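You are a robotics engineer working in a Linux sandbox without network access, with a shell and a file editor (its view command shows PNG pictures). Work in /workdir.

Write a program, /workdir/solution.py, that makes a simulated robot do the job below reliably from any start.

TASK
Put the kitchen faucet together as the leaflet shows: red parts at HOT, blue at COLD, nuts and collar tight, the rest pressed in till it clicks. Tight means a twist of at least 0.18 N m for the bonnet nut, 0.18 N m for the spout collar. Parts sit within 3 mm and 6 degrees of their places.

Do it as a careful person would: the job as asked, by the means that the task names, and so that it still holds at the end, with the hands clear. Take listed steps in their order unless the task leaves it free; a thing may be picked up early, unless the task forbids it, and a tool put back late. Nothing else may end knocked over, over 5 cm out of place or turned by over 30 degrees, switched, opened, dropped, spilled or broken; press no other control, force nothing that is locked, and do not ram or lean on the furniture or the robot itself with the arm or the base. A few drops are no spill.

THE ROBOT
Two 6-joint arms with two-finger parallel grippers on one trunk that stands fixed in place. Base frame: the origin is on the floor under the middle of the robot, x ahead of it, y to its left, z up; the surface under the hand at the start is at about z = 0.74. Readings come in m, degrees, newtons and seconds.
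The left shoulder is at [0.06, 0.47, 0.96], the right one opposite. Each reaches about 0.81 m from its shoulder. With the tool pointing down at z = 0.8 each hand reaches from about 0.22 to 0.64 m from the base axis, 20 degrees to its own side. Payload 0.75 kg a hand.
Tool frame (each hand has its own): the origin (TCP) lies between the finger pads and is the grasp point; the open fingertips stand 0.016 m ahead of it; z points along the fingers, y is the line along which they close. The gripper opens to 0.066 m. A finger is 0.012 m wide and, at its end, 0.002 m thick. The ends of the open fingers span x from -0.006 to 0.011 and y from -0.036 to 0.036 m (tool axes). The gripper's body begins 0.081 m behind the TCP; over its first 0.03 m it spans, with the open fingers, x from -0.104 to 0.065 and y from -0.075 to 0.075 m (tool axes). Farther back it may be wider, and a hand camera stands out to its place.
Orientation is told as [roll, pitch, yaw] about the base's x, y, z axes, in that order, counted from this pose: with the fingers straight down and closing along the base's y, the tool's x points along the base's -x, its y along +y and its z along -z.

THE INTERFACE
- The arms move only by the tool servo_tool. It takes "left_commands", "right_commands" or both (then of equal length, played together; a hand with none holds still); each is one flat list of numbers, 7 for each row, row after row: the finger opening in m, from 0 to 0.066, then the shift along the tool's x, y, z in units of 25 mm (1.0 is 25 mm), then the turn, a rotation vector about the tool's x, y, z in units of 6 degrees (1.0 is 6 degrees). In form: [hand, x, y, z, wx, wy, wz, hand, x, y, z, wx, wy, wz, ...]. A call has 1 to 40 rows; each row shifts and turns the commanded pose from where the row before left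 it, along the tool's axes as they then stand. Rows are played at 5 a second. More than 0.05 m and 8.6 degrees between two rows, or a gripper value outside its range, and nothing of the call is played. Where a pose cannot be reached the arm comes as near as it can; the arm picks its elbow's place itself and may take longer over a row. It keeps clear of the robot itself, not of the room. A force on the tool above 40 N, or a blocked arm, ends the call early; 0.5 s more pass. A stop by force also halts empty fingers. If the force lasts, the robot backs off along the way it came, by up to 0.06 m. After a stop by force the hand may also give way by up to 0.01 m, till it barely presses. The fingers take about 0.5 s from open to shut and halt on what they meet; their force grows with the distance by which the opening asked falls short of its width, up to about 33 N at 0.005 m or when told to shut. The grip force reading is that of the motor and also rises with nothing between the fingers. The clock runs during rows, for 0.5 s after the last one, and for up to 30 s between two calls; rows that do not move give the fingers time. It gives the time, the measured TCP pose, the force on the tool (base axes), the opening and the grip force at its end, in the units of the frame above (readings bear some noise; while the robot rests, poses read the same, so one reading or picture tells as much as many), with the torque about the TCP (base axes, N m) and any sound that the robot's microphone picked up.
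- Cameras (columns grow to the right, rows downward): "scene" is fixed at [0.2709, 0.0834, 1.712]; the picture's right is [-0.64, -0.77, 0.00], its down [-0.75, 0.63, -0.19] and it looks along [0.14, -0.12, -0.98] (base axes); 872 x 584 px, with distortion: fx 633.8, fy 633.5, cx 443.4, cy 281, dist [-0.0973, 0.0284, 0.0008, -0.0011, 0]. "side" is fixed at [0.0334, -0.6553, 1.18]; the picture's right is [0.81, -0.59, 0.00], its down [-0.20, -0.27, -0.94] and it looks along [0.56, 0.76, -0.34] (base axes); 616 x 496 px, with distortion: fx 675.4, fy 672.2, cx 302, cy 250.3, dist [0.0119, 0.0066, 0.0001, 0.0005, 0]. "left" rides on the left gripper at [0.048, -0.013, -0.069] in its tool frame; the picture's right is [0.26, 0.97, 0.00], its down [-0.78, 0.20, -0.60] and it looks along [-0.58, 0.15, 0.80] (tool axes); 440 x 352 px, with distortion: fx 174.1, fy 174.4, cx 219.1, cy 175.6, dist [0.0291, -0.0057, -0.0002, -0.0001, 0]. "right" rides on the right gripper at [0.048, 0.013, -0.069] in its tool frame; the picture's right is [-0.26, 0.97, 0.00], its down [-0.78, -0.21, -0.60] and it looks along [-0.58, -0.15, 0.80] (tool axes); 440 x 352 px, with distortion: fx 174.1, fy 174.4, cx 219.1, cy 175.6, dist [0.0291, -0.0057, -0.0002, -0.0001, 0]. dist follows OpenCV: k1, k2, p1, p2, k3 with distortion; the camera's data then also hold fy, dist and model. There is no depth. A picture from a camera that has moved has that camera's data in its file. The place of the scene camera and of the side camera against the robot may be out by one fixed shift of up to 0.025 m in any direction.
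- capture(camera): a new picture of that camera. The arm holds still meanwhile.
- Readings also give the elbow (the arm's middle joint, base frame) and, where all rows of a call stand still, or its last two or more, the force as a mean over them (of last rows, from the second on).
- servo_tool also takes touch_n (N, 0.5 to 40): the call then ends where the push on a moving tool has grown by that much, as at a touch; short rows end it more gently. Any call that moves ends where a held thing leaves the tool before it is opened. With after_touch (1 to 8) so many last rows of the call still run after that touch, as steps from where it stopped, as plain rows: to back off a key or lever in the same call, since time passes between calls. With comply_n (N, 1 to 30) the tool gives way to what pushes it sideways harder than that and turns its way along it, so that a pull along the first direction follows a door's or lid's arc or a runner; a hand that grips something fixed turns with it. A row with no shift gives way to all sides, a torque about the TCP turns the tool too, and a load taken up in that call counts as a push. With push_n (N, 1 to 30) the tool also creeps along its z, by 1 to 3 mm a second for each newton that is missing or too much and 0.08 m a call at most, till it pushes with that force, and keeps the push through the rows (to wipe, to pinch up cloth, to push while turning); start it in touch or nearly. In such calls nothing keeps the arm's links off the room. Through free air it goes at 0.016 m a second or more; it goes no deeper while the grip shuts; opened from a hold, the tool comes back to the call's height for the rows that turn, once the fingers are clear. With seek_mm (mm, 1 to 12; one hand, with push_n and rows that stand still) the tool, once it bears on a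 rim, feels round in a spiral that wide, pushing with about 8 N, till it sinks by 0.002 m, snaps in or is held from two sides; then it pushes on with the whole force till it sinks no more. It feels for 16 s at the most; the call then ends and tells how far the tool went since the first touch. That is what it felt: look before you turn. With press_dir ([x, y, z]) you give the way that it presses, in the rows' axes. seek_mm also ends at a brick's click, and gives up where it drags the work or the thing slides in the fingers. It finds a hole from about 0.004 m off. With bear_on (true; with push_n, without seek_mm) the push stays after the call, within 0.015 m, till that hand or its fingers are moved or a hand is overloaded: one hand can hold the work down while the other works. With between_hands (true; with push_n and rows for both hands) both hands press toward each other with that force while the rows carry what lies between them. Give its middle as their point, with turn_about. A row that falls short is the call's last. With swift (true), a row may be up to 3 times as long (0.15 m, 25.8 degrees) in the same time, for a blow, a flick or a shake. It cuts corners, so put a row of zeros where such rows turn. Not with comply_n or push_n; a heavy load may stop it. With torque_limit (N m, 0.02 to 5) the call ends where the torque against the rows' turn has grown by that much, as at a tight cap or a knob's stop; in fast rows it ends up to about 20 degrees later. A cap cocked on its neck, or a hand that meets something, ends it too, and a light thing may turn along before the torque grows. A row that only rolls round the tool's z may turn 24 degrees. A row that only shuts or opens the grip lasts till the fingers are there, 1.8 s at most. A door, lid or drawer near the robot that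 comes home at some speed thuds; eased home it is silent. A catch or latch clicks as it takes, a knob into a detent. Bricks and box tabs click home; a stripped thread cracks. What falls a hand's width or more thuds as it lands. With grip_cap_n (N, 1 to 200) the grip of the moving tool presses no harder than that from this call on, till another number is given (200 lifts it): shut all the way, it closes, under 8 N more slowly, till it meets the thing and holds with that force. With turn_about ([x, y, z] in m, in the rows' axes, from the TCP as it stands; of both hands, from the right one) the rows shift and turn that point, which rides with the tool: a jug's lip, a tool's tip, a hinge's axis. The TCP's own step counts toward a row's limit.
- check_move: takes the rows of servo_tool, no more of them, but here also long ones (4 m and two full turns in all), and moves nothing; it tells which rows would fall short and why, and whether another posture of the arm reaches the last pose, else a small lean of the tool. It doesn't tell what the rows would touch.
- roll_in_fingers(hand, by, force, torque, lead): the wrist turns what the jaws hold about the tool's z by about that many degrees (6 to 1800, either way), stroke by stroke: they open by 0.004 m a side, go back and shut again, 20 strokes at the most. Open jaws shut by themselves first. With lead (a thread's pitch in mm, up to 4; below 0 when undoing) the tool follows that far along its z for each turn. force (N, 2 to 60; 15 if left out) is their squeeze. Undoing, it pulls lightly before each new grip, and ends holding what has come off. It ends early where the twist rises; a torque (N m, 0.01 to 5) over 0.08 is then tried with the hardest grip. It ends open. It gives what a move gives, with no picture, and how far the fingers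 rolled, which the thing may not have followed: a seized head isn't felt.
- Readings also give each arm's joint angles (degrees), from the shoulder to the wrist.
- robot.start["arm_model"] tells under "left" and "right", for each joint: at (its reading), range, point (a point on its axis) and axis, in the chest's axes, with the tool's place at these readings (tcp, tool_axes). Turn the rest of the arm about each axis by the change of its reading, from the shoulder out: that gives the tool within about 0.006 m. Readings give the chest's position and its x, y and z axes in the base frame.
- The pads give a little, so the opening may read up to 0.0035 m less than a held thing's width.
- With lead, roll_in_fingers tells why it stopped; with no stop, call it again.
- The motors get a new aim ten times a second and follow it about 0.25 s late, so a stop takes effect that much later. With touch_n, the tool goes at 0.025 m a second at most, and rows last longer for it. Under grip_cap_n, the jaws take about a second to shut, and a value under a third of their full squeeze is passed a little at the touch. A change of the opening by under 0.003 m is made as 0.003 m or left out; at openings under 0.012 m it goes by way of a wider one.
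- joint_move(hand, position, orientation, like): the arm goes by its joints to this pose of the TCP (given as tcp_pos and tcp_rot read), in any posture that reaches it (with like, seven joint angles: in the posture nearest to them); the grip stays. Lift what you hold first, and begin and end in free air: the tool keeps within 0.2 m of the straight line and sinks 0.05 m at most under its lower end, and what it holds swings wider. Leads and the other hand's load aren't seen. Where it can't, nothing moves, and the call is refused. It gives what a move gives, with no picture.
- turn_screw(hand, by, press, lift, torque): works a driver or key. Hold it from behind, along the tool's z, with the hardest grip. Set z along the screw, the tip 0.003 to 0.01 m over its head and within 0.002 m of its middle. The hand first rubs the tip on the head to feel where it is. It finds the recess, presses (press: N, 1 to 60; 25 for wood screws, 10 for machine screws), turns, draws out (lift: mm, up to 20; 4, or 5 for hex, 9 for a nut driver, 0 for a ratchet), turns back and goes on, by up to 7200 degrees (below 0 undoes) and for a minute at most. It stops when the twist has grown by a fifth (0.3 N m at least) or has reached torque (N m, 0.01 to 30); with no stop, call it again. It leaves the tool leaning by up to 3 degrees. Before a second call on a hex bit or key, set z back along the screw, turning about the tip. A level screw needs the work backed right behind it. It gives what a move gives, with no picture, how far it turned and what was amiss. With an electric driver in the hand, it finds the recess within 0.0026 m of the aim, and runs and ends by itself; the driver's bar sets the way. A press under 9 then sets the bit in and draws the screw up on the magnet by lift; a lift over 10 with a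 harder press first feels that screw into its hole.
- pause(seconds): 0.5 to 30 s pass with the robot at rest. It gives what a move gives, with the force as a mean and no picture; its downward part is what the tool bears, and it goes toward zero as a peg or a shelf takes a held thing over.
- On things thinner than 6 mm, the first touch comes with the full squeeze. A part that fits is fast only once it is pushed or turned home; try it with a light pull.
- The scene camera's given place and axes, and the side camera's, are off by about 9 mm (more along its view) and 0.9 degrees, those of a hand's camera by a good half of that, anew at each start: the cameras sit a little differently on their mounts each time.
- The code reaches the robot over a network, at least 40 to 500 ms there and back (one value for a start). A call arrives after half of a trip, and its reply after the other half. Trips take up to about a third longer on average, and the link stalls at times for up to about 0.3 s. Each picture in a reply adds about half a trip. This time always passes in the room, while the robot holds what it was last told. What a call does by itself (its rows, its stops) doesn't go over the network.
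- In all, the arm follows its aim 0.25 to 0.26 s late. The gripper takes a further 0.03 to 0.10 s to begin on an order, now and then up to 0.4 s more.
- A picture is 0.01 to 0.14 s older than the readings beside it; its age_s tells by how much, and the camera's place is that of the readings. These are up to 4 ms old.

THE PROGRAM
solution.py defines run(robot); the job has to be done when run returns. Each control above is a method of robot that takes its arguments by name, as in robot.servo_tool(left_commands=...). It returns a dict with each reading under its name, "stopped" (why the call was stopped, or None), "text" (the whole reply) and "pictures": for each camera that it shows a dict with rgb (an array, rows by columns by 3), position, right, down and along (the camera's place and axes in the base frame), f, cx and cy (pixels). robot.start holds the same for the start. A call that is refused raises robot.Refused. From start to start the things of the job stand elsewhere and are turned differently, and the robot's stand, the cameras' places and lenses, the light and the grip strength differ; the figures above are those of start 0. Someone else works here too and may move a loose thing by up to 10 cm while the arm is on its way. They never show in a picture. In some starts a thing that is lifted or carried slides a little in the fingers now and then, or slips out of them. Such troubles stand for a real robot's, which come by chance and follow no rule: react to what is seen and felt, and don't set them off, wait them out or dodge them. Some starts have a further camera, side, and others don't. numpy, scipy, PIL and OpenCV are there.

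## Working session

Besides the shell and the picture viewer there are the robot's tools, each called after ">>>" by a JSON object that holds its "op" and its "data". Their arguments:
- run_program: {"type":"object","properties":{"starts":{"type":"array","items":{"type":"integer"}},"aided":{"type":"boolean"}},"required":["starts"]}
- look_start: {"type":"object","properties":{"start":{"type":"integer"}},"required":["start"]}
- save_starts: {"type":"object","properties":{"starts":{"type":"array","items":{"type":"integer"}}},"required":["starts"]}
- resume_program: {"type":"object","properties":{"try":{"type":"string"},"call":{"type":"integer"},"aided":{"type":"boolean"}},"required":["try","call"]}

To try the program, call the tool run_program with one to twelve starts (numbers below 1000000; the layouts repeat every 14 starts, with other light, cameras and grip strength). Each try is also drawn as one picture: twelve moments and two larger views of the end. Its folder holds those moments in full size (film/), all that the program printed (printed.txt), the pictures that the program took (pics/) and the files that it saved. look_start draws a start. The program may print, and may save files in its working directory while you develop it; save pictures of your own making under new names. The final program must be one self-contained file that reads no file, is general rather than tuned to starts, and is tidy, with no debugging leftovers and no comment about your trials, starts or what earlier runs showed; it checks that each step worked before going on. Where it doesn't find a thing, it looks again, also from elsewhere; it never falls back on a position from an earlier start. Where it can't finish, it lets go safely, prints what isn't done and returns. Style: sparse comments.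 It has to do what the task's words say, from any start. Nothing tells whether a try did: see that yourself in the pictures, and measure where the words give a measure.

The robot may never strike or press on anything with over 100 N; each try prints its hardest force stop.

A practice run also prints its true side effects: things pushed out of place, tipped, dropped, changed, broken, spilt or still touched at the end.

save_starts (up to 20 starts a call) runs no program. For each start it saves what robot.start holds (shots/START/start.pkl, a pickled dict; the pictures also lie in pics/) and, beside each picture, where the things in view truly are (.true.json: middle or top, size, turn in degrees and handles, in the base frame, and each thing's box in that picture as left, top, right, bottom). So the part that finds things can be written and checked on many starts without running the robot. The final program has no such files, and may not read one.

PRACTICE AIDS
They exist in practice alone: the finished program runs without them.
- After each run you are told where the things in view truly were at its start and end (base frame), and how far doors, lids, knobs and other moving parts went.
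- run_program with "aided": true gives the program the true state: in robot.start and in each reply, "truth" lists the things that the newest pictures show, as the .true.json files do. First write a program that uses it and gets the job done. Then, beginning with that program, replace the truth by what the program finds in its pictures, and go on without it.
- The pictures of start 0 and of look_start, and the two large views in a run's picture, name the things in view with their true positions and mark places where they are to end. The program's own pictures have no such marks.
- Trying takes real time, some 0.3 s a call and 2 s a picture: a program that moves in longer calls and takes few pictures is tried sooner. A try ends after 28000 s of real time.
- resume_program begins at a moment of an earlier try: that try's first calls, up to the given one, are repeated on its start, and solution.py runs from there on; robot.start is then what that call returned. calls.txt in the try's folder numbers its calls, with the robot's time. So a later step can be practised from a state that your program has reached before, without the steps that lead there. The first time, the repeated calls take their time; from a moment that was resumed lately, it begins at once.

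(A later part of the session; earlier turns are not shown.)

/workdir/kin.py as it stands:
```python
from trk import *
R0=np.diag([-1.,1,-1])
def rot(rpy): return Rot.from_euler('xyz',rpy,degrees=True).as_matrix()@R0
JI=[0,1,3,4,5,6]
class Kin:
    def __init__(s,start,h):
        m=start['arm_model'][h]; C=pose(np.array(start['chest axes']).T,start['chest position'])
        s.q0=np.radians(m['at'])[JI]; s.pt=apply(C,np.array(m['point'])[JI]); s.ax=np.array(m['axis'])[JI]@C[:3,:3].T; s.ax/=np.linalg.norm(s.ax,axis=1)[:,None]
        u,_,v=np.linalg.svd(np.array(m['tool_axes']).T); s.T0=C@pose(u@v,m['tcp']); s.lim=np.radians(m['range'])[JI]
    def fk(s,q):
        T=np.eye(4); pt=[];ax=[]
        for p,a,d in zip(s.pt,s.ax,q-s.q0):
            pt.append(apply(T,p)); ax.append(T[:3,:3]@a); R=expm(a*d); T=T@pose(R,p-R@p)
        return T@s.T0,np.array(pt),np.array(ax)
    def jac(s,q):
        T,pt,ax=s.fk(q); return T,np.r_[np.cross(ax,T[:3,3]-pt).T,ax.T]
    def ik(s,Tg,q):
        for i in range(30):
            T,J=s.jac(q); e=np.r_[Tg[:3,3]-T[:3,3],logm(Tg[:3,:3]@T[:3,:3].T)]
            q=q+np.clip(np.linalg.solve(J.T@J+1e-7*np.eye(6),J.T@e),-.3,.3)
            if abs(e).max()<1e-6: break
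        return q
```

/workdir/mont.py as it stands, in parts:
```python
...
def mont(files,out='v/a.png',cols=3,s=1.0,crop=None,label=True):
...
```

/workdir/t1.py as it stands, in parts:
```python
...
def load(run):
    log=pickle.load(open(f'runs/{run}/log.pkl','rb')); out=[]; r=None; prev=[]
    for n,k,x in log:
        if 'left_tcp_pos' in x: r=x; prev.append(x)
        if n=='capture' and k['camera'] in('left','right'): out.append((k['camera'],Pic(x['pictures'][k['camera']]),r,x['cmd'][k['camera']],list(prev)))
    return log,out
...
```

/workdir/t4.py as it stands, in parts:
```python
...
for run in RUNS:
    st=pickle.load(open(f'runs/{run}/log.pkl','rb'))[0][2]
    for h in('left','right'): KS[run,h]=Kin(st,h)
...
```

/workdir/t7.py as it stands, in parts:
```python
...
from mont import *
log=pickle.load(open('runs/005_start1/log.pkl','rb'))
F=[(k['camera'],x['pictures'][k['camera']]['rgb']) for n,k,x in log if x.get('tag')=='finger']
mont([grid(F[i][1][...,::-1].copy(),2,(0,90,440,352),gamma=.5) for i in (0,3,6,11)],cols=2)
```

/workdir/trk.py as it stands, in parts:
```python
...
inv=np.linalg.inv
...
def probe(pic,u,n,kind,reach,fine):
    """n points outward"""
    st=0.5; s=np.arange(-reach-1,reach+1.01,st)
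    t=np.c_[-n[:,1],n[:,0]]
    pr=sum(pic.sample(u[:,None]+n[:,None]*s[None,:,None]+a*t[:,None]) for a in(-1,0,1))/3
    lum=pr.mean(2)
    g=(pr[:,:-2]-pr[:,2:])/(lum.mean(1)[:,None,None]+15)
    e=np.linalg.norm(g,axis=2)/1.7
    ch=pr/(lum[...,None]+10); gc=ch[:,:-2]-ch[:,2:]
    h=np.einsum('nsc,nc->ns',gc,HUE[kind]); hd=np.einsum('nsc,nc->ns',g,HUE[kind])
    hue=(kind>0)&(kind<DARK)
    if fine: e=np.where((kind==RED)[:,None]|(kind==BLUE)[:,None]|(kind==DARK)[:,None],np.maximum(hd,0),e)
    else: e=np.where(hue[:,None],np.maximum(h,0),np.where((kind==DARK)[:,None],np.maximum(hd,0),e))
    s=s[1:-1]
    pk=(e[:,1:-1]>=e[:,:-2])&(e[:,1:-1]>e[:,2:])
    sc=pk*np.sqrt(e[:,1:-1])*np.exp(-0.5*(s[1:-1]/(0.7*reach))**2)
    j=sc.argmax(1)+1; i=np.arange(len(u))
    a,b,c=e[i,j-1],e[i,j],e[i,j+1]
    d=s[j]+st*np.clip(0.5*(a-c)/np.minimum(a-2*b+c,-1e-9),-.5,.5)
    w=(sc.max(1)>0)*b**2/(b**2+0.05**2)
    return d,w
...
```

View /workdir/v/a.png

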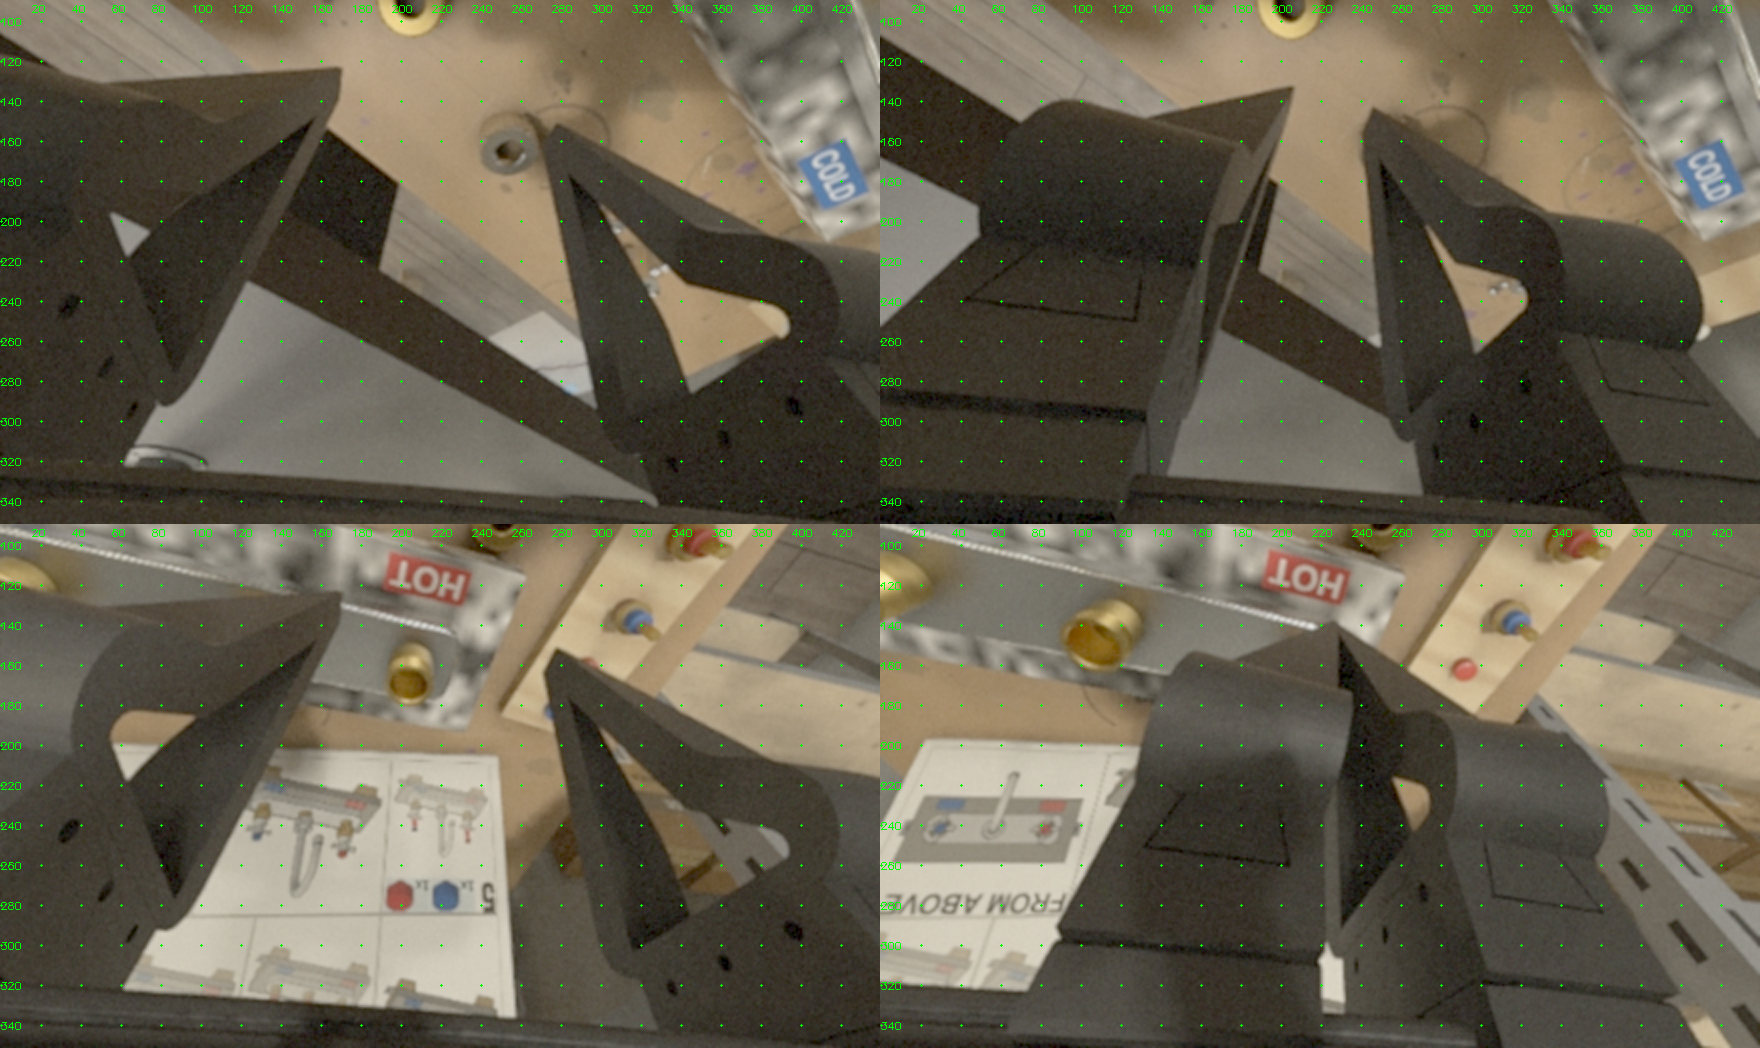

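```bash
cd /workdir; cat > src/a_geom.py <<'E'
import itertools

import cv2
import numpy as np
from numpy.linalg import inv, norm, solve
from scipy.spatial.transform import Rotation

MM, DEG = 1e-3, np.pi / 180
UP = np.array([0., 0., 1.])
DOWNWARD = np.diag([-1., 1., -1.])


# ---------------------------------------------------------------- geometry

def expm(v):
    return cv2.Rodrigues(np.asarray(v, float))[0]


def logm(R):
    return Rotation.from_matrix(R).as_rotvec()


def pose(p=(0, 0, 0), R=np.eye(3)):
    T = np.eye(4)
    T[:3, :3], T[:3, 3] = R, p
    return T


def twist(v):
    return pose(v[:3], expm(v[3:]))


def untwist(T):
    return np.r_[T[:3, 3], logm(T[:3, :3])]


def upright(p, yaw=0.):
    return pose(p, expm(UP * yaw))


def apply(T, P):
    return np.asarray(P) @ T[:3, :3].T + T[:3, 3]


def adjoint(T):
    """Carries a small twist from T's own frame to the outer one."""
    R = T[:3, :3]
    return np.block([[R, np.cross(T[:3, 3], R.T).T], [np.zeros((3, 3)), R]])


def nearest_rotation(columns):
    u, _, v = np.linalg.svd(np.array(columns, float).T)
    return u @ v


def spread(mm, deg):
    """Covariance of a pose from its standard deviations."""
    return np.diag(np.r_[np.ones(3) * mm * MM, np.ones(3) * deg * DEG] ** 2)


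def wrap(a, period=2 * np.pi):
    return (a + period / 2) % period - period / 2


def heading(a):
    return np.array([np.cos(a), np.sin(a), 0.])


def hand_pose(p, azimuth, lean=0.):
    """Tool pose with the fingers down, leaning toward the azimuth."""
    return pose(p, expm(UP * azimuth) @ expm([0, -lean, 0]) @ DOWNWARD)
E
cat > src/b_vision.py <<'E'


# ---------------------------------------------------------------- edge fitting

ANY, RED, BLUE, BRASS, GREY, DARK, WHITE = range(7)
HUES = np.array([[0, 0, 0], [1, -.7, -.3], [-.8, 0, .8], [.45, .45, -.9], [-.8, 0, .8],
                 [-.33, -.33, -.33], [.33, .33, .33]])


class Picture:
    def __init__(self, data):
        self.rgb = cv2.GaussianBlur(data["rgb"].astype(np.float32), (0, 0), .6)
        self.f = np.array([data["f"], data.get("fy", data["f"])])
        self.centre = np.array([data["cx"], data["cy"]])
        self.dist = np.array(data.get("dist", np.zeros(5)))
        self.T = pose(data["position"], nearest_rotation([data[k] for k in ("right", "down", "along")]))
        self.free = np.ones(self.rgb.shape[:2], np.uint8)

    def pixels(self, X):
        n = np.clip(X[..., :2] / np.maximum(X[..., 2:], 1e-4), -1.9, 1.9)
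        x, y, k = n[..., 0], n[..., 1], self.dist
        r = x * x + y * y
        g = 1 + r * (k[0] + r * k[1])
        return np.stack([x * g + 2 * k[2] * x * y + k[3] * (r + 2 * x * x),
                         y * g + 2 * k[3] * x * y + k[2] * (r + 2 * y * y)], -1) * self.f + self.centre

    def shows(self, X, u):
        h, w = self.free.shape
        i, j = np.round(u[..., 1]).astype(int), np.round(u[..., 0]).astype(int)
        inside = (X[..., 2] > .008) & (i > 1) & (j > 1) & (i < h - 2) & (j < w - 2)
        return inside & (self.free[np.clip(i, 0, h - 1), np.clip(j, 0, w - 1)] > 0)

    def sample(self, u, image=None):
        u = u.astype(np.float32)
        return cv2.remap(self.rgb if image is None else image, u[..., 0], u[..., 1],
                         cv2.INTER_LINEAR, borderMode=cv2.BORDER_REPLICATE)

    def cover(self, X, margin=3):
        """Marks the hull of points in the camera's frame as hidden."""
        hull = cv2.convexHull(np.round(self.pixels(X)).astype(np.int32))
        cv2.fillConvexPoly(self.free, hull, 0)
        cv2.polylines(self.free, [hull], True, 0, 2 * margin)

    def project(self, T, edges):
        """Pixels, outward normals and visibility of edge points."""
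        P, tangent, outward, _ = edges
        X = apply(T, P)
        u = self.pixels(X)
        t, o = (self.pixels(apply(T, P + 1e-4 * d)) - u for d in (tangent, outward))
        n = np.c_[t[:, 1], -t[:, 0]] / (norm(t, axis=1)[:, None] + 1e-12)
        return u, n * np.where((n * o).sum(1) < 0, -1, 1)[:, None], self.shows(X, u)

    def probe(self, u, n, kind, reach):
        """Offset along each normal to the likeliest edge, and its weight."""
        s = np.arange(-reach - 1, reach + 1.01, .5)
        side = np.c_[-n[:, 1], n[:, 0]]
        line = sum(self.sample(u[:, None] + n[:, None] * s[:, None] + a * side[:, None]) for a in (-1, 0, 1)) / 3
        light = line.mean(2)
        step = (line[:, :-2] - line[:, 2:]) / (light.mean(1)[:, None, None] + 15)
        tint = line / (light[..., None] + 10)
        along = lambda g: np.maximum(np.einsum("nsc,nc->ns", g, HUES[kind]), 0)
        e = np.where(np.isin(kind, (RED, BLUE, DARK, WHITE))[:, None], along(step), norm(step, axis=2) / 1.7)
        if reach > 2.5:
            e = np.where(((kind > ANY) & (kind < DARK))[:, None], along(tint[:, :-2] - tint[:, 2:]), e)
        peak = (e[:, 1:-1] >= e[:, :-2]) & (e[:, 1:-1] > e[:, 2:])
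        score = peak * np.sqrt(e[:, 1:-1]) * np.exp(-(s[2:-2] / reach) ** 2)
        i, j = np.arange(len(u)), score.argmax(1) + 1
        a, b, c = e[i, j - 1], e[i, j], e[i, j + 1]
        offset = s[j + 1] + .5 * np.clip(.5 * (a - c) / np.minimum(a - 2 * b + c, -1e-9), -.5, .5)
        return offset, (score.max(1) > 0) * b ** 2 / (b ** 2 + .05 ** 2)


class Fit:
    """Fits a model's edges to views, given as pairs of a picture and its camera's pose.

    T is the model's pose and cov how far it may be off, in its own frame."""

    def __init__(self, views, model, T, cov, reaches=(4, 3, 2, 1.5, 1.5)):
        x, prior = np.zeros(6), inv(cov)
        self.T, self.info, self.quality, self.support = T, np.zeros((6, 6)), 0., 0.
        for reach in reaches:
            found = [self.match(pic, inv(camera) @ T, x, model, reach) for pic, camera in views]
            found = [f for f in found if f]
            if not found:
                return
            misses = lambda x: np.concatenate([f[0](x) for f in found])
            weight = np.concatenate([f[1] for f in found])
            r, sigma, step = misses(x), max(.3, reach / 4), np.zeros(6)
            J = np.stack([(misses(x + e * 1e-5) - r) / 1e-5 for e in np.eye(6)], 1)
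            for power in (1, 1, 2, 2):
                w = weight / (1 + ((r + J @ step) / sigma) ** 2) ** power / (2 * sigma) ** 2
                H = J.T @ (J * w[:, None])
                step = -solve(H + prior, J.T @ (w * r) + prior @ x)
            x = x + step
        hits = weight * (abs(misses(x)) < .8)
        self.T, self.info, self.quality, self.support = T @ twist(x), H, hits.mean(), hits.sum()
        self.cov, self.surprise = inv(H + prior), np.sqrt(x @ prior @ x)

    @staticmethod
    def match(pic, T, x, model, reach):
        edges = model(inv(T @ twist(x))[:3, 3])
        u, n, ok = pic.project(T @ twist(x), edges)
        if ok.sum() < 8:
            return None
        P, u, n = edges[0][ok], u[ok], n[ok]
        offset, weight = pic.probe(u, n, edges[3][ok], reach)
        target = u + n * offset[:, None]
        return lambda x: ((pic.pixels(apply(T @ twist(x), P)) - target) * n).sum(1), weight


def survey(pic, T, model, moves, blur=1.5):
    """Edge evidence for a model at T in the camera's frame after each of the moves."""
    edges = model(inv(T)[:3, 3])
    n, kind = pic.project(T, edges)[1], edges[3]
    image = cv2.GaussianBlur(pic.rgb, (0, 0), blur)
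    light = image.mean(2, keepdims=True) + 10
    field = np.dstack([image / light, np.log(light)])
    gx, gy = (cv2.Sobel(field, cv2.CV_32F, *d) / 8 for d in ((1, 0), (0, 1)))
    tinted = (kind > ANY) & (kind < DARK)
    mix = np.c_[HUES[kind] * tinted[:, None], np.where(kind == DARK, -.5, .5) * ~tinted]
    scores = []
    for chunk in np.array_split(T @ moves, len(moves) // 2000 + 1):
        X = edges[0] @ chunk[:, :3, :3].transpose(0, 2, 1) + chunk[:, None, :3, 3]
        u = pic.pixels(X)
        g = -((pic.sample(u, gx) * n[:, :1] + pic.sample(u, gy) * n[:, 1:]) * mix).sum(2)
        g = np.where(kind == ANY, abs(g) / 2, g) * pic.shows(X, u)
        scores.append(np.sqrt(np.clip(g, 0, .1)).sum(1))
    return np.concatenate(scores)


def search(view, model, T, cov, moves, tries=5, blur=1.5, reaches=(6, 4, 3, 2, 1.5, 1.5)):
    """The best fit among the most promising of the moves."""
    scores, fits = survey(view[0], inv(view[1]) @ T, model, moves, blur), []
    for _ in range(tries):
        best = moves[scores.argmax()]
        fits.append(Fit([view], model, T @ best, cov, reaches))
        scores[(abs(moves - best)[:, :3] / [.06, .06, .06, .003]).max((1, 2)) < 1] = -1
    return max(fits, key=lambda f: f.support * f.quality)


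def lattice(*ranges):
    """All moves by x, y, z and yaw from four lists."""
    x, y, z, a = (g.ravel() for g in np.meshgrid(*ranges))
    moves = np.tile(np.eye(4), (len(x), 1, 1))
    moves[:, :3, 3] = np.c_[x, y, z]
    moves[:, :2, :2] = np.c_[np.cos(a), -np.sin(a), np.sin(a), np.cos(a)].reshape(-1, 2, 2)
    return moves


def span(half, step):
    n = int(round(half / step))
    return np.arange(-n, n + 1) * step


# A model maps the eye's place to its visible edges: points, tangents, outward directions, kinds.

def segment(a, b, outward, kind, step=2 * MM):
    a, b = np.array(a, float), np.array(b, float)
    n = max(1, int(norm(b - a) / step + .4))
    P = a + (b - a) * (np.arange(n)[:, None] + .5) / n
    return P, np.tile((b - a) / norm(b - a), (n, 1)), np.tile(outward, (n, 1)), np.full(n, kind)


def ring(centre, r, kind, n=32):
    a = np.arange(n) * 2 * np.pi / n
    out = np.c_[np.cos(a), np.sin(a), 0 * a]
    return centre + r * out, np.cross(UP, out), out, np.full(n, kind)


def flanks(centre, r, z0, z1, eye, kind):
    d = eye[:2] - centre[:2]
    if norm(d) < 1.1 * r:
        return []
    outs = [heading(np.arctan2(d[1], d[0]) + s * np.arccos(r / norm(d))) for s in (1, -1)]
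    return [segment(centre + r * o + z0 * UP, centre + r * o + z1 * UP, o, kind) for o in outs]


def joined(pieces):
    return [np.concatenate(x) for x in zip(*pieces)]


def behind_cylinder(P, eye, centre, r, z0, z1):
    d, q = eye - P + 1e-9, P - centre
    a, b, c = (d[:, :2] ** 2).sum(1), (q * d)[:, :2].sum(1), (q[:, :2] ** 2).sum(1) - r * r
    root = np.sqrt(np.maximum(b * b - a * c, 0))
    ends = np.sort((np.array([z0, z1]) - q[:, 2:]) / d[:, 2:])
    return np.minimum(np.minimum((root - b) / a, ends[:, 1]), 1) > np.maximum(np.maximum(-(root + b) / a, ends[:, 0]), 0)


def behind_box(P, eye, low, high):
    a, b = ((np.array(c) - P) / (eye - P + 1e-9) for c in (low, high))
    return np.minimum(np.maximum(a, b).min(1), 1) > np.maximum(np.minimum(a, b).max(1), 0)
E
cat > src/c_models.py <<'E'


# ---------------------------------------------------------------- shapes

TABLE, SLAB, DECK, PORT_TOP = .74, .792, .811, .8362
HOT, MIDDLE, COLD = (np.array([0, y, 0.]) for y in (.1016, 0, -.1016))
PORTS = [(HOT, 13.95 * MM, 10.13 * MM), (MIDDLE, 15.45 * MM, 12.2 * MM), (COLD, 13.95 * MM, 10.13 * MM)]


def rectangle(x0, x1, y0, y1, z):
    corners = np.array([(x0, y0, z), (x1, y0, z), (x1, y1, z), (x0, y1, z)])
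    for a, b in zip(corners, np.roll(corners, 1, 0)):
        yield a, b, (a + b) / 2 - corners.mean(0)


def faucet_body(eye):
    pieces = []
    for a, b, out in rectangle(-.0643, .0643, -.159, .159, SLAB):
        drop = .02 * UP * ((eye - a) @ out > 0)
        pieces.append(segment(a - drop, b - drop, out / 20 - drop, GREY, 5 * MM))
    for s, kind in ((1, RED), (-1, BLUE)):
        pieces += [segment(*side, kind, 2.5 * MM) for side in rectangle(-.05875, -.03673, s * .0766, s * .1266, SLAB)]
    for centre, outer, bore in PORTS:
        top = centre + PORT_TOP * UP
        rim = ring(top, outer, BRASS)
        rim[3][rim[2] @ (eye - top) > outer] = ANY
        pieces += [rim, ring(top, bore, ANY)] + flanks(centre, outer, DECK + .003, PORT_TOP - .002, eye, BRASS)
    edges = joined(pieces)
    hidden = behind_box(edges[0], eye, (-.031, -.135, SLAB), (.031, .135, DECK + MM))
    for centre, outer, _ in PORTS:
        hidden |= behind_cylinder(edges[0], eye, centre, outer - .4 * MM, SLAB, PORT_TOP - .4 * MM)
    return [e[~hidden] for e in edges]
E
cat > lib.py <<'E'
import glob as _g
for _f in sorted(_g.glob('/workdir/src/*.py')): exec(compile(open(_f).read(),_f,'exec'))
import pickle,sys,time
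from mont import mont,grid
np.set_printoptions(precision=2,suppress=True,linewidth=190)
S6=np.r_[[1000]*3,[1/DEG]*3]
def overlay(pic,L,s=2,gamma=.7,crop=None,mask=True):
    """L: list of (T model->camera, model, colour)"""
    im=cv2.resize((255*(np.clip(pic.rgb[...,::-1],0,255)/255.)**gamma).astype(np.uint8),None,fx=s,fy=s,interpolation=cv2.INTER_CUBIC)
    if mask:
        cs=cv2.findContours(cv2.resize(1-pic.free,None,fx=s,fy=s,interpolation=cv2.INTER_NEAREST),cv2.RETR_LIST,cv2.CHAIN_APPROX_SIMPLE)[0]; cv2.drawContours(im,cs,-1,(255,128,0),1)
    for T,model,col in L:
        E=model(inv(T)[:3,3]); u,n,ok=pic.project(T,E)
        for p in u[ok]: cv2.circle(im,tuple(np.round(((p+.5)*s-.5)*16).astype(int).tolist()),12,col,-1,cv2.LINE_AA,4)
    if crop is not None: im=im[crop[1]*s:crop[3]*s,crop[0]*s:crop[2]*s]
    return im
E
cat > t8.py <<'E'
from lib import *
from kin import Kin,rot,JI
from t6q import qof
XN={'left':twist(np.array([48,-12.7,-68.5,-31.15,-23.95,72.44])/S6),'right':twist(np.array([48,12.7,-68.9,-25.7,-33.35,100.8])/S6)}
out={}
for run in('005_start1','005_start19','005_start23'):
    log=pickle.load(open(f'runs/{run}/log.pkl','rb')); V=[]
    for n,k,x in log:
        if 'left_tcp_pos' in x: r=x
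        if n=='capture' and k['camera'] in XN: V.append((k['camera'],Picture(x['pictures'][k['camera']]),r,x.get('tag')))
    for h in XN:
        W=[v for v in V if v[0]==h and v[3] is None]; K=Kin(log[0][2],h)
        mx=np.percentile([v[1].rgb.mean(2) for v in W],85,axis=0); fm=cv2.dilate((mx<55).astype(np.uint8),np.ones((7,7),np.uint8))
        res=[]
        for _,pic,r,_ in W:
            pic.free=1-fm; t=time.time()
            f=search((pic,pic.T),faucet_body,pose([.51,0,0]),adjoint(pose([0,0,.8]))@spread(12,3)@adjoint(pose([0,0,.8])).T,lattice(span(.052,.004),span(.052,.004),[0],span(8*DEG,2*DEG)),reaches=(9,6,4,3,2,1.5,1.5))
            print(run,h,round(f.quality,2),round(f.support),(apply(f.T,[0,0,.8])*1000).round(),np.degrees(logm(f.T[:3,:3])),round(time.time()-t,2)) if f.quality<.55 else 0
            res.append((qof(K,r,h),inv(f.T)@pic.T,adjoint(inv(f.T)@pic.T).T@f.info@adjoint(inv(f.T)@pic.T),f.quality))
        print(run,h,np.array([x[3] for x in res]),time.time()-t)
        out[run,h]=dict(K=K,views=res,fing=[(v[1],v[2][h+'_width']) for v in V if v[0]==h and v[3]=='finger'])
pickle.dump(out,open('cal005.pkl','wb'))
E
cat > t6q.py <<'E'
from kin import *
def qof(K,r,h):
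    q=np.radians(r[h+'_joint angles'])[JI]; T,J=K.jac(q); Tr=pose(rot(r[h+'_tcp_rot']),r[h+'_tcp_pos'])
    e=np.r_[Tr[:3,3]-T[:3,3],logm(Tr[:3,:3]@T[:3,:3].T)]; W=np.r_[[1/5e-5]*3,[1/5e-4]*3]
    return q+np.linalg.solve((J.T*W**2)@J+np.eye(6)/5e-4**2,(J.T*W**2)@e)
E
python3 t8.py
```

```text
005_start1 left 0.27 58 [502.   4. 799.] [ 1.69 -0.06  0.94] 0.56
005_start1 left [0.65 0.63 0.65 0.71 0.68 0.72 0.27 0.63 0.56 0.72] 0.4640514850616455
005_start1 right [0.76 0.75 0.76 0.81 0.79 0.83 0.73 0.8  0.83 0.75] 0.48857665061950684
005_start19 left 0.53 227 [499.   1. 787.] [-2.37  3.9   4.53] 0.43
005_start19 left [0.71 0.64 0.68 0.74 0.7  0.76 0.67 0.73 0.78 0.53] 0.4338688850402832
005_start19 right [0.76 0.73 0.74 0.76 0.74 0.8  0.72 0.73 0.82 0.78] 0.4551234245300293
005_start23 left [0.65 0.69 0.72 0.76 0.7  0.77 0.69 0.67 0.73 0.75] 0.4927842617034912
005_start23 right [0.77 0.72 0.74 0.77 0.8  0.8  0.73 0.74 0.81 0.78] 0.5001423358917236
```

```bash
cd /workdir; cat > t9.py <<'E'
from lib import *
from kin import Kin
XN={'left':twist(np.array([48,-12.7,-68.5,-31.15,-23.95,72.44])/S6),'right':twist(np.array([48,12.7,-68.9,-25.7,-33.35,100.8])/S6)}
C=pickle.load(open('cal005.pkl','rb'))
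def calib(K,h,views,fing=None):
    th=np.zeros(15); P=1/np.r_[[.03,.03,.004],[2.5*DEG]*6,[.005]*3,[.5*DEG]*3]**2; Cn=spread(.3,.1)
    for it in range(6):
        X=XN[h]@twist(th[9:]); A=np.diag(P); b=P*th; es=[]
        for q,Cm,H,ql in views:
            if ql<.5: continue
            T,J=K.jac(q+th[3:9]); T[:3,3]+=th[:3]-[.51,0,0]; Tc=T@X; Rt=T[:3,:3].T
            Jt=adjoint(inv(X))@np.block([[Rt,Rt@J[:3]],[np.zeros((3,3)),Rt@J[3:]]]); Jf=np.c_[Jt,np.eye(6)]
            e=untwist(inv(Cm)@Tc); W=inv(inv(H+np.eye(6))+Cn); W=W/(1+(e@W@e/10 if it else 0)); A+=Jf.T@W@Jf; b+=Jf.T@W@e; es.append(e*S6)
        if fing is not None:
            e=untwist(inv(fing[0])@X); A[9:,9:]+=fing[1]; b[9:]+=fing[1]@e
        th-=solve(A,b)
    return th,inv(A),np.array(es)
if __name__=='__main__':
  for (run,h),d in C.items():
    th,cov,es=calib(d['K'],h,d['views']); d['X']=XN[h]@twist(th[9:]); d['cov']=cov[9:,9:]
    print(run,h,th[:3]*1000,np.degrees(th[3:9]),(d['X'][:3,3]-XN[h][:3,3])*1000,np.degrees(th[12:]),np.sqrt(np.diag(cov))[9:]*S6,np.median(abs(es),0))
  # triangulate hand-read tips
  d=C['005_start1','left']; pic=d['fing'][0][0]
  def ray(u):
    n=cv2.undistortPoints(np.array([[u]],float),np.array([[pic.f[0],0,pic.centre[0]],[0,pic.f[1],pic.centre[1]],[0,0,1]]),pic.dist).ravel(); return d['X'][:3,:3]@np.r_[n,1]
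  o=d['X'][:3,3]
  for u,y in(((170,123),-.033),((169,135),-.033),((278,152),.033),((272,161),.033),((85,290),-.033),((298,292),.033),((318,300),.033),((284,178),.035)):
    r=ray(u); print(u,(o+r*(y-o[1])/r[1])*1000,(o+r*(.016-o[2])/r[2])*1000)
  pickle.dump(C,open('cal005b.pkl','wb'))
E
python3 t9.py
```

```text
005_start1 left [ 1.3  -1.12  4.64] [ 0.12 -0.09  0.48 -0.67  0.1   0.55] [  1.63  -2.29 -10.93] [ 0.2  -0.13 -0.11] [0.55 0.91 1.07 0.1  0.3  0.4 ] [0.49 0.86 0.36 0.21 0.09 0.05]
005_start1 right [-3.02 -1.81 -1.1 ] [-0.52 -0.26 -0.07  1.6  -0.61  1.76] [-0.5   7.25 -0.34] [-0.12 -0.36 -0.26] [0.51 0.67 0.74 0.08 0.3  0.39] [0.14 0.29 0.15 0.1  0.06 0.05]
005_start19 left [ 0.56 -2.68  0.75] [ 1.16  0.05 -0.25 -3.81  0.8  -2.72] [-0.48  4.55 -9.21] [-0.37  0.1   0.16] [0.51 0.69 0.74 0.08 0.3  0.39] [0.4  0.52 0.16 0.12 0.08 0.11]
005_start19 right [-9.1   3.2   0.15] [ 0.84  0.09 -0.04 -3.42 -2.55 -1.59] [ 4.17 -1.03 -3.27] [-0.29  0.27  0.15] [0.53 0.66 0.72 0.08 0.3  0.39] [0.34 0.29 0.13 0.08 0.08 0.07]
005_start23 left [ 6.01  1.84 -0.18] [-0.6  -0.55  0.44  2.03  1.12 -1.53] [ 3.52 -2.72 -1.19] [-0.31 -0.27 -0.1 ] [0.56 0.63 0.67 0.08 0.3  0.39] [0.33 0.32 0.2  0.1  0.12 0.05]
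005_start23 right [-1.74 -0.07 -0.1 ] [ 0.29  0.01 -0.29 -0.88 -0.08  0.78] [ 3.33  5.73 -2.83] [ 0.02 -0.07 -0.06] [0.53 0.61 0.68 0.07 0.3  0.39] [0.2  0.39 0.12 0.09 0.04 0.05]
(170, 123) [  9.12 -33.    16.9 ] [  9.5  -32.83  16.  ]
(169, 135) [  1.57 -33.    17.35] [  2.24 -32.75  16.  ]
(278, 152) [ 8.56 33.   15.48] [ 8.33 33.26 16.  ]
(272, 161) [ 0.93 33.   17.  ] [ 1.43 32.5  16.  ]
(85, 290) [ -1.65 -33.   -62.34] [-236.73 -115.54   16.  ]
(298, 292) [-15.29  33.   -51.63] [-173.25  149.77   16.  ]
(318, 300) [ -6.51  33.   -56.96] [-188.73  188.78   16.  ]
(284, 178) [ 1.78 35.   -1.53] [-8.99 46.25 16.  ]
```

```bash
cd /workdir; cat > t10.py <<'E'
from t9 import *
C=pickle.load(open('cal005b.pkl','rb'))
g=dict(zt=16.5,xa=9.,sa=.0,xb=1.5,sb=.25,t=1.5,so=.55,y0=0.,si=0.,ch=0.)
def fingers(w,g):
    def model(eye):
        pieces=[]
        for s in(1,-1):
            def corners(d):
                xa,xb,yi,yo=g['xa']+g['sa']*d,g['xb']-g['sb']*d,w*500+g['y0']+g['si']*d,w*500+g['t']+g['so']*d
                return np.array([[xa,yi*s,g['zt']-d],[xa,yo*s,g['zt']-d],[xb,yo*s,g['zt']-d],[xb,yi*s,g['zt']-d]])*MM
            A,B,Bl=corners(0),corners(22),corners(45); mid=(A.mean(0)+B.mean(0))/2
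            N=[np.cross(A[(i+1)%4]-A[i],B[i]-A[i]) for i in range(4)]; N=[n/norm(n)*np.sign(n@(A[i]-mid)) for i,n in enumerate(N)]
            fr=[n@(eye-A[i])>0 for i,n in enumerate(N)]
            for i in range(4):
                if fr[i]!=fr[i-1] and (i in(1,2) or w>.02): pieces.append(segment(A[i],(B if i in(1,2) else Bl)[i],N[i]+N[i-1],DARK,1.5*MM))
                if fr[i] and i in (1,3) and w>.02: pieces.append(segment(A[i],A[(i+1)%4],UP,DARK,1.9*MM))
                if i==0: pieces.append(segment(A[i],A[(i+1)%4],UP,DARK,1.9*MM))
        return joined(pieces)
    return model
if __name__=='__main__':
  keys=['zt','xa','sa','xb','sb','t','so','y0','si']
  ims=[]
  for (run,h),d in list(C.items())[:2]:
    for i in (0,2,9):
        pic,w=d['fing'][i]; ims.append(overlay(pic,[(inv(d['X']),fingers(w,g),(0,255,0))],3,.5,(120,100,340,260)))
  mont(ims,cols=3)
E
python3 t10.py
```

```text
(no output)
```

View /workdir/v/a.png

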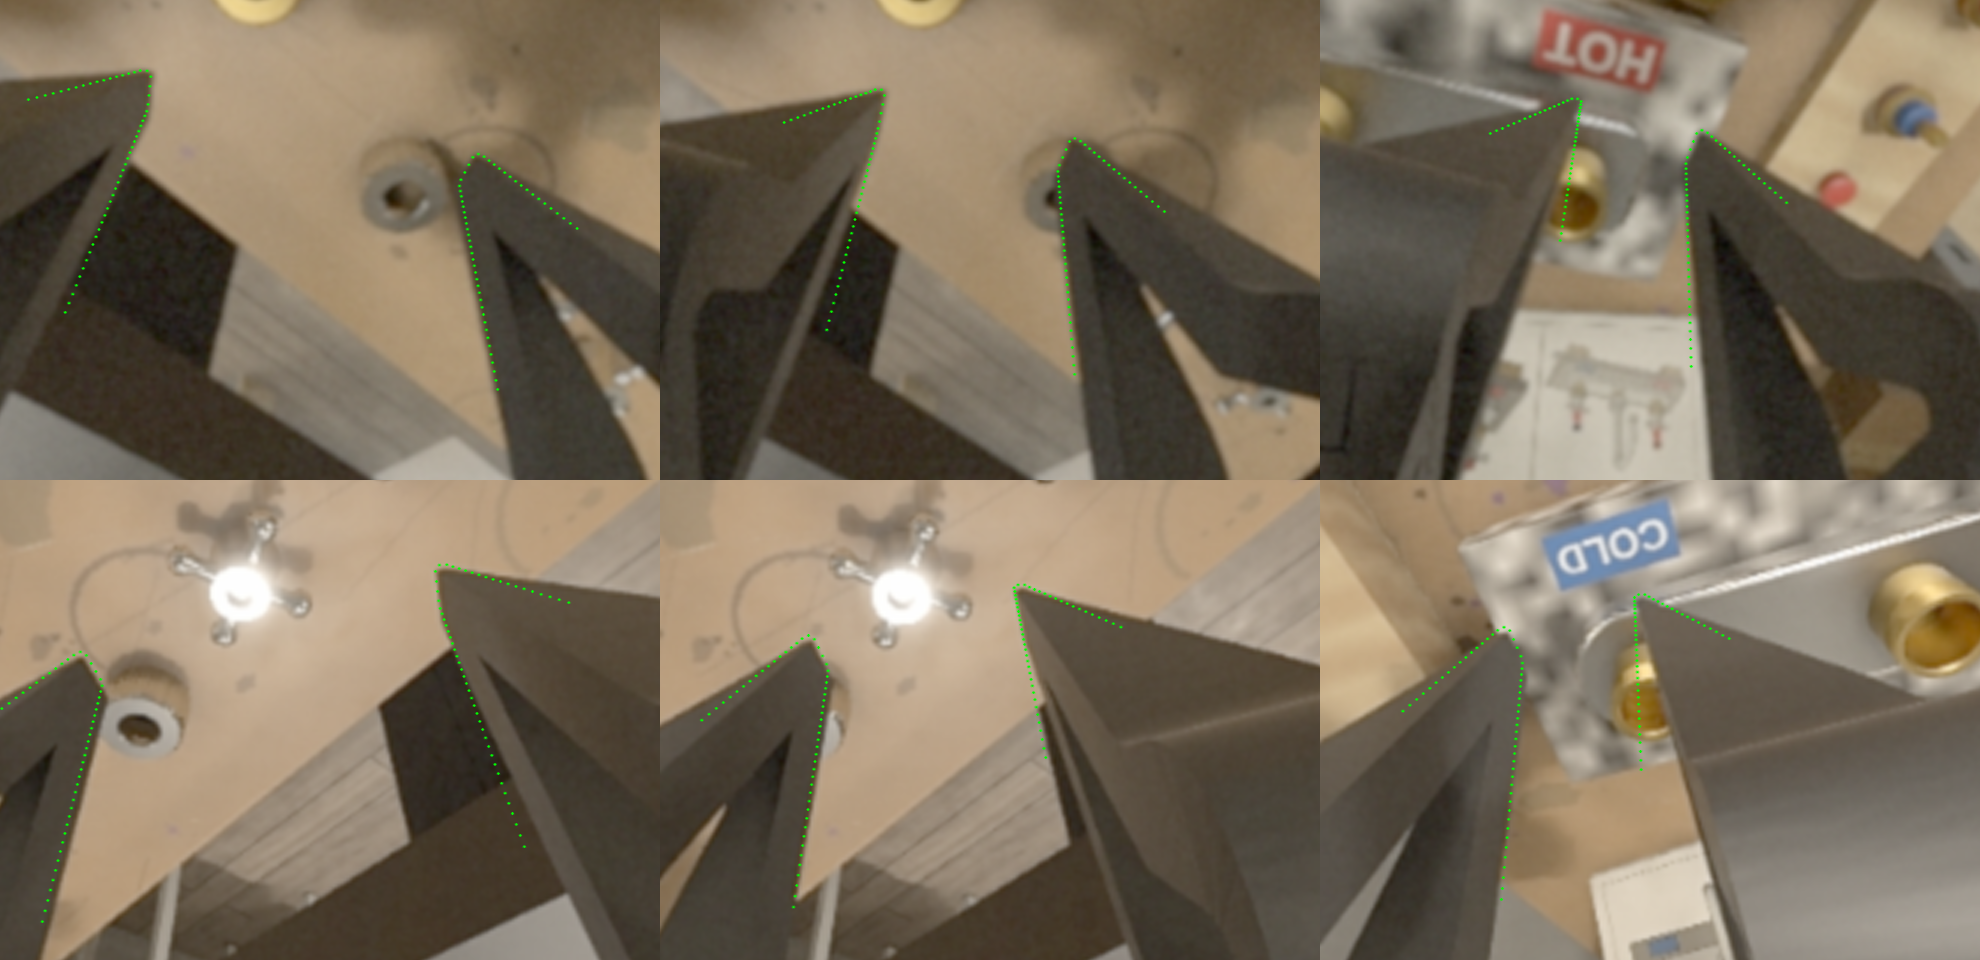

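```bash
cd /workdir; cat > t11.py <<'E'
from t10 import *
keys=['zt','xa','sa','xb','sb','t','so','y0','si']; g.update(so=.65,sa=.05)
for d in C.values(): d['y']=np.zeros(6)
for it,reach in enumerate((8,6,4,4,3,3,2,2,1.5,1.5,1.5)):
    A=np.zeros((len(keys),)*2); B=np.zeros(len(keys)); Q=[]
    for d in C.values():
        R=[];JY=[];JG=[];W=[]
        for pic,w in d['fing']:
            X=d['X']@twist(d['y']); eye=X[:3,3]; E=fingers(w,g)(eye); u,n,ok=pic.project(inv(X),E); off,wt=pic.probe(u,n,E[3],reach); tg=u+n*off[:,None]
            f=lambda y,P:((pic.pixels(apply(inv(d['X']@twist(y)),P))-tg)*n).sum(1)
            r=f(d['y'],E[0])
            try: jg=np.stack([(f(d['y'],fingers(w,{**g,k:g[k]+1e-5})(eye)[0])-r)/1e-5 for k in keys],1)
            except ValueError: continue
            R.append(r); W.append(wt/(1+(r/max(.4,reach/4))**2)**2); JG.append(jg); JY.append(np.stack([(f(d['y']+e*1e-6,E[0])-r)/1e-6 for e in np.eye(6)],1))
        r,w,JG,JY=map(np.concatenate,(R,W,JG,JY)); Q.append((abs(r)<.6).mean()); w=w*.3; P=inv(d['cov'])
        Hp=inv(JY.T@(JY*w[:,None])+P); Cc=JG.T@(JY*w[:,None]); by=JY.T@(w*r)+P@d['y']; d['tmp']=(Hp,Cc,by)
        A+=JG.T@(JG*w[:,None])-Cc@Hp@Cc.T; B+=JG.T@(w*r)-Cc@Hp@by
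    dx=-solve(A+np.eye(len(keys))*.1,B)
    for k,x in zip(keys,dx): g[k]+=x
    for d in C.values(): Hp,Cc,by=d['tmp']; d['y']=d['y']-Hp@(by+Cc.T@dx)
print({k:round(float(g[k]),3) for k in keys},np.array(Q),np.sqrt(np.diag(inv(A))))
for k,d in C.items(): print(k,(d['X'][:3,:3]@d['y'][:3])*1000,np.degrees(d['X'][:3,:3]@d['y'][3:]))
ims=[]
for (run,h),d in list(C.items())[2:4]:
    for i in (6,8,10):
        pic,w=d['fing'][i]; ims.append(overlay(pic,[(inv(d['X']@twist(d['y'])),fingers(w,g),(0,255,0))],3,.5,(120,100,340,260)))
mont(ims,cols=3); pickle.dump(C,open('cal005c.pkl','wb'))
E
python3 t11.py
```

```text
{'zt': 15.759, 'xa': 8.333, 'sa': 0.2, 'xb': -1.503, 'sb': 0.359, 't': 1.713, 'so': 0.448, 'y0': -0.053, 'si': 0.101} [0.78 0.79 0.84 0.82 0.78 0.8 ] [0.48 0.19 0.01 0.22 0.01 0.25 0.02 0.08 0.  ]
('005_start1', 'left') [-0.24 -0.45 -1.28] [-0.04  0.03 -0.12]
('005_start1', 'right') [-0.06  0.17  0.01] [0.   0.   0.13]
('005_start19', 'left') [-0.04 -0.44 -0.56] [-0.01 -0.01 -0.41]
('005_start19', 'right') [-0.   -0.16  0.22] [-0.01 -0.   -0.03]
('005_start23', 'left') [-0.04 -0.45  0.61] [-0.02  0.01 -0.23]
('005_start23', 'right') [ 0.02 -0.09  0.19] [-0.02 -0.01  0.17]
```

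View /workdir/v/a.png

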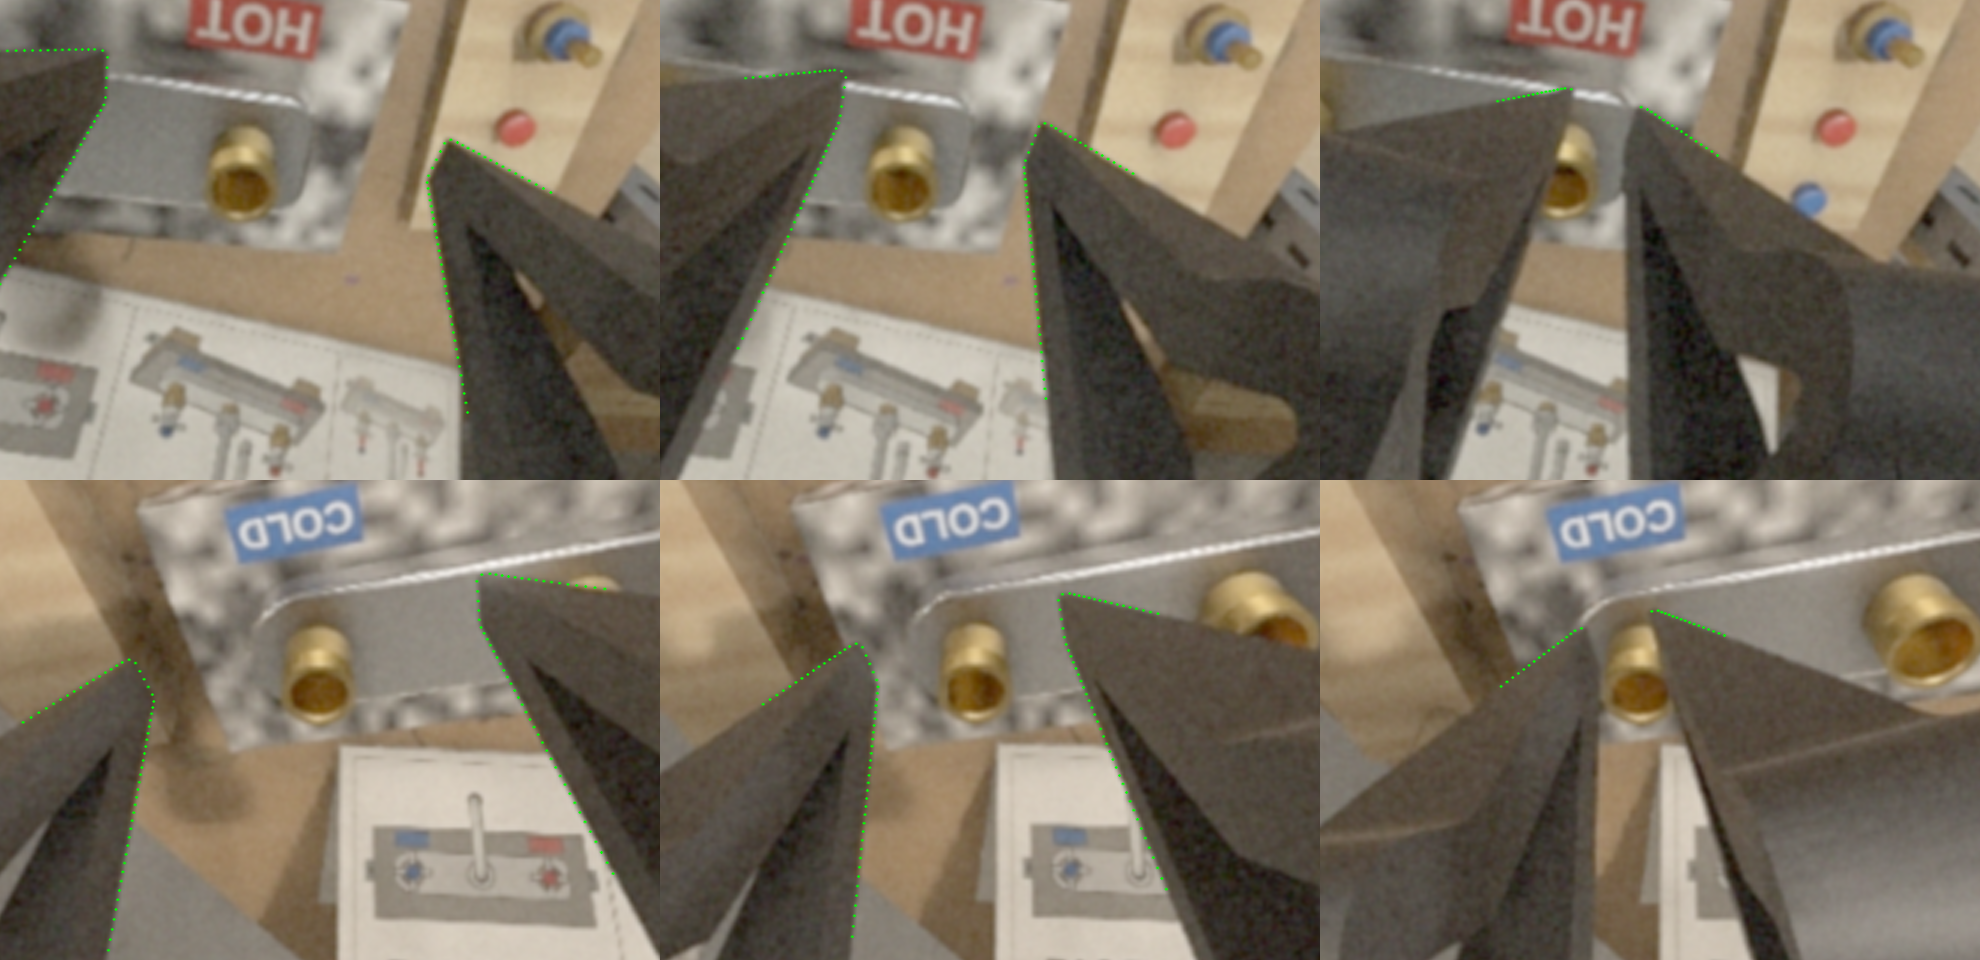

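```bash
cd /workdir; cat >> src/c_models.py <<'E'


def finger_section(width, side, back):
    """Corners of a finger's cross-section, so many mm behind its tip."""
    front, rear = 8.33 + .2 * back, -1.5 - .359 * back
    inner, outer = (side * (width / 2 / MM + y) for y in (.101 * back, 1.71 + .448 * back))
    return np.c_[[front, front, rear, rear], [inner, outer, outer, inner], np.full(4, 15.8 - back)] * MM


def fingers(width):
    def model(eye):
        pieces = []
        for side in (1, -1):
            tip, near, far = (finger_section(width, side, back) for back in (0, 22, 45))
            faces = side * np.cross(near - tip, np.roll(tip, -1, 0) - tip)
            faces /= norm(faces, axis=1)[:, None]
            seen = ((eye - tip) * faces).sum(1) > 0
            for i in range(4):
                if seen[i] != seen[i - 1]:
                    pieces.append(segment(tip[i], (near if i in (1, 2) else far)[i], faces[i] + faces[i - 1], DARK, 1.5 * MM))
                if seen[i]:
                    pieces.append(segment(tip[i], tip[(i + 1) % 4], UP, DARK))
        return joined(pieces)
    return model


def gripper_hulls(width):
    for side in (1, -1):
        yield np.r_[finger_section(width, side, 0), finger_section(width, side, 72)]
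        yield np.array([(x, side * (width / 2 + y), z) for x in (-.03, .021)
                        for y, z in ((.004, -.036), (.026, -.036), (.036, -.05), (.036, -.075), (.004, -.075))])
    yield np.array(list(itertools.product((-.1, .0), (-.075, .075), (-.069, -.072))))
E
cat > t12.py <<'E'
from t9 import *
C=pickle.load(open('cal005c.pkl','rb')); ims=[]
for (run,h),d in list(C.items())[2:4]:
    X=d['X']@twist(d['y'])
    for i in (6,9,11):
        pic,w=d['fing'][i]; pic.free[:]=1
        L=[(inv(X),fingers(w),(0,255,0))]
        im=overlay(pic,L,1,.5)
        for H in gripper_hulls(w): pic.cover(apply(inv(X),H))
        ims.append(overlay(pic,L,1,.5))
    for i in range(12): d['fing'][i][0].free[:]=1
    for i in (0,1,2,6,7,8):
        pic,w=d['fing'][i]; moves=lattice(span(.012,.002),span(.012,.002),span(.016,.002),[0])
        f=search((pic,XN[h]),fingers(w),np.eye(4),spread(4,.5),moves,3); print(h,w,round(f.quality,2),untwist(inv(f.T)@XN[h]@inv(X))*S6)
mont(ims,cols=3,s=1.4)
E
python3 t12.py
```

```text
left 0.066 0.91 [ 0.09 -0.03 -0.36  0.07  0.15 -0.04]
left 0.052 0.94 [ 0.16 -0.02 -0.37  0.08  0.17  0.03]
left 0.038 0.87 [-2.92  2.08  8.51  0.28  0.16  1.02]
left 0.066 0.86 [ 0.14 -0.05 -0.36  0.11  0.1  -0.02]
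left 0.052 0.96 [ 0.18 -0.05 -0.38  0.04  0.09 -0.01]
left 0.038 0.92 [ 0.14 -0.03 -0.34  0.04  0.2   0.03]
right 0.066 0.89 [ 0.03  0.04 -0.07  0.12  0.07  0.06]
right 0.052 0.77 [ 0.04  0.04 -0.06  0.08  0.08  0.1 ]
right 0.038 0.79 [ 0.08  0.04 -0.14  0.08  0.12  0.11]
right 0.0659 0.92 [ 0.09  0.01 -0.28  0.09  0.15 -0.02]
right 0.0519 0.88 [ 0.14  0.03 -0.45  0.14  0.16  0.07]
right 0.038 0.9 [ 0.28  0.06 -0.6   0.11  0.17  0.11]
```

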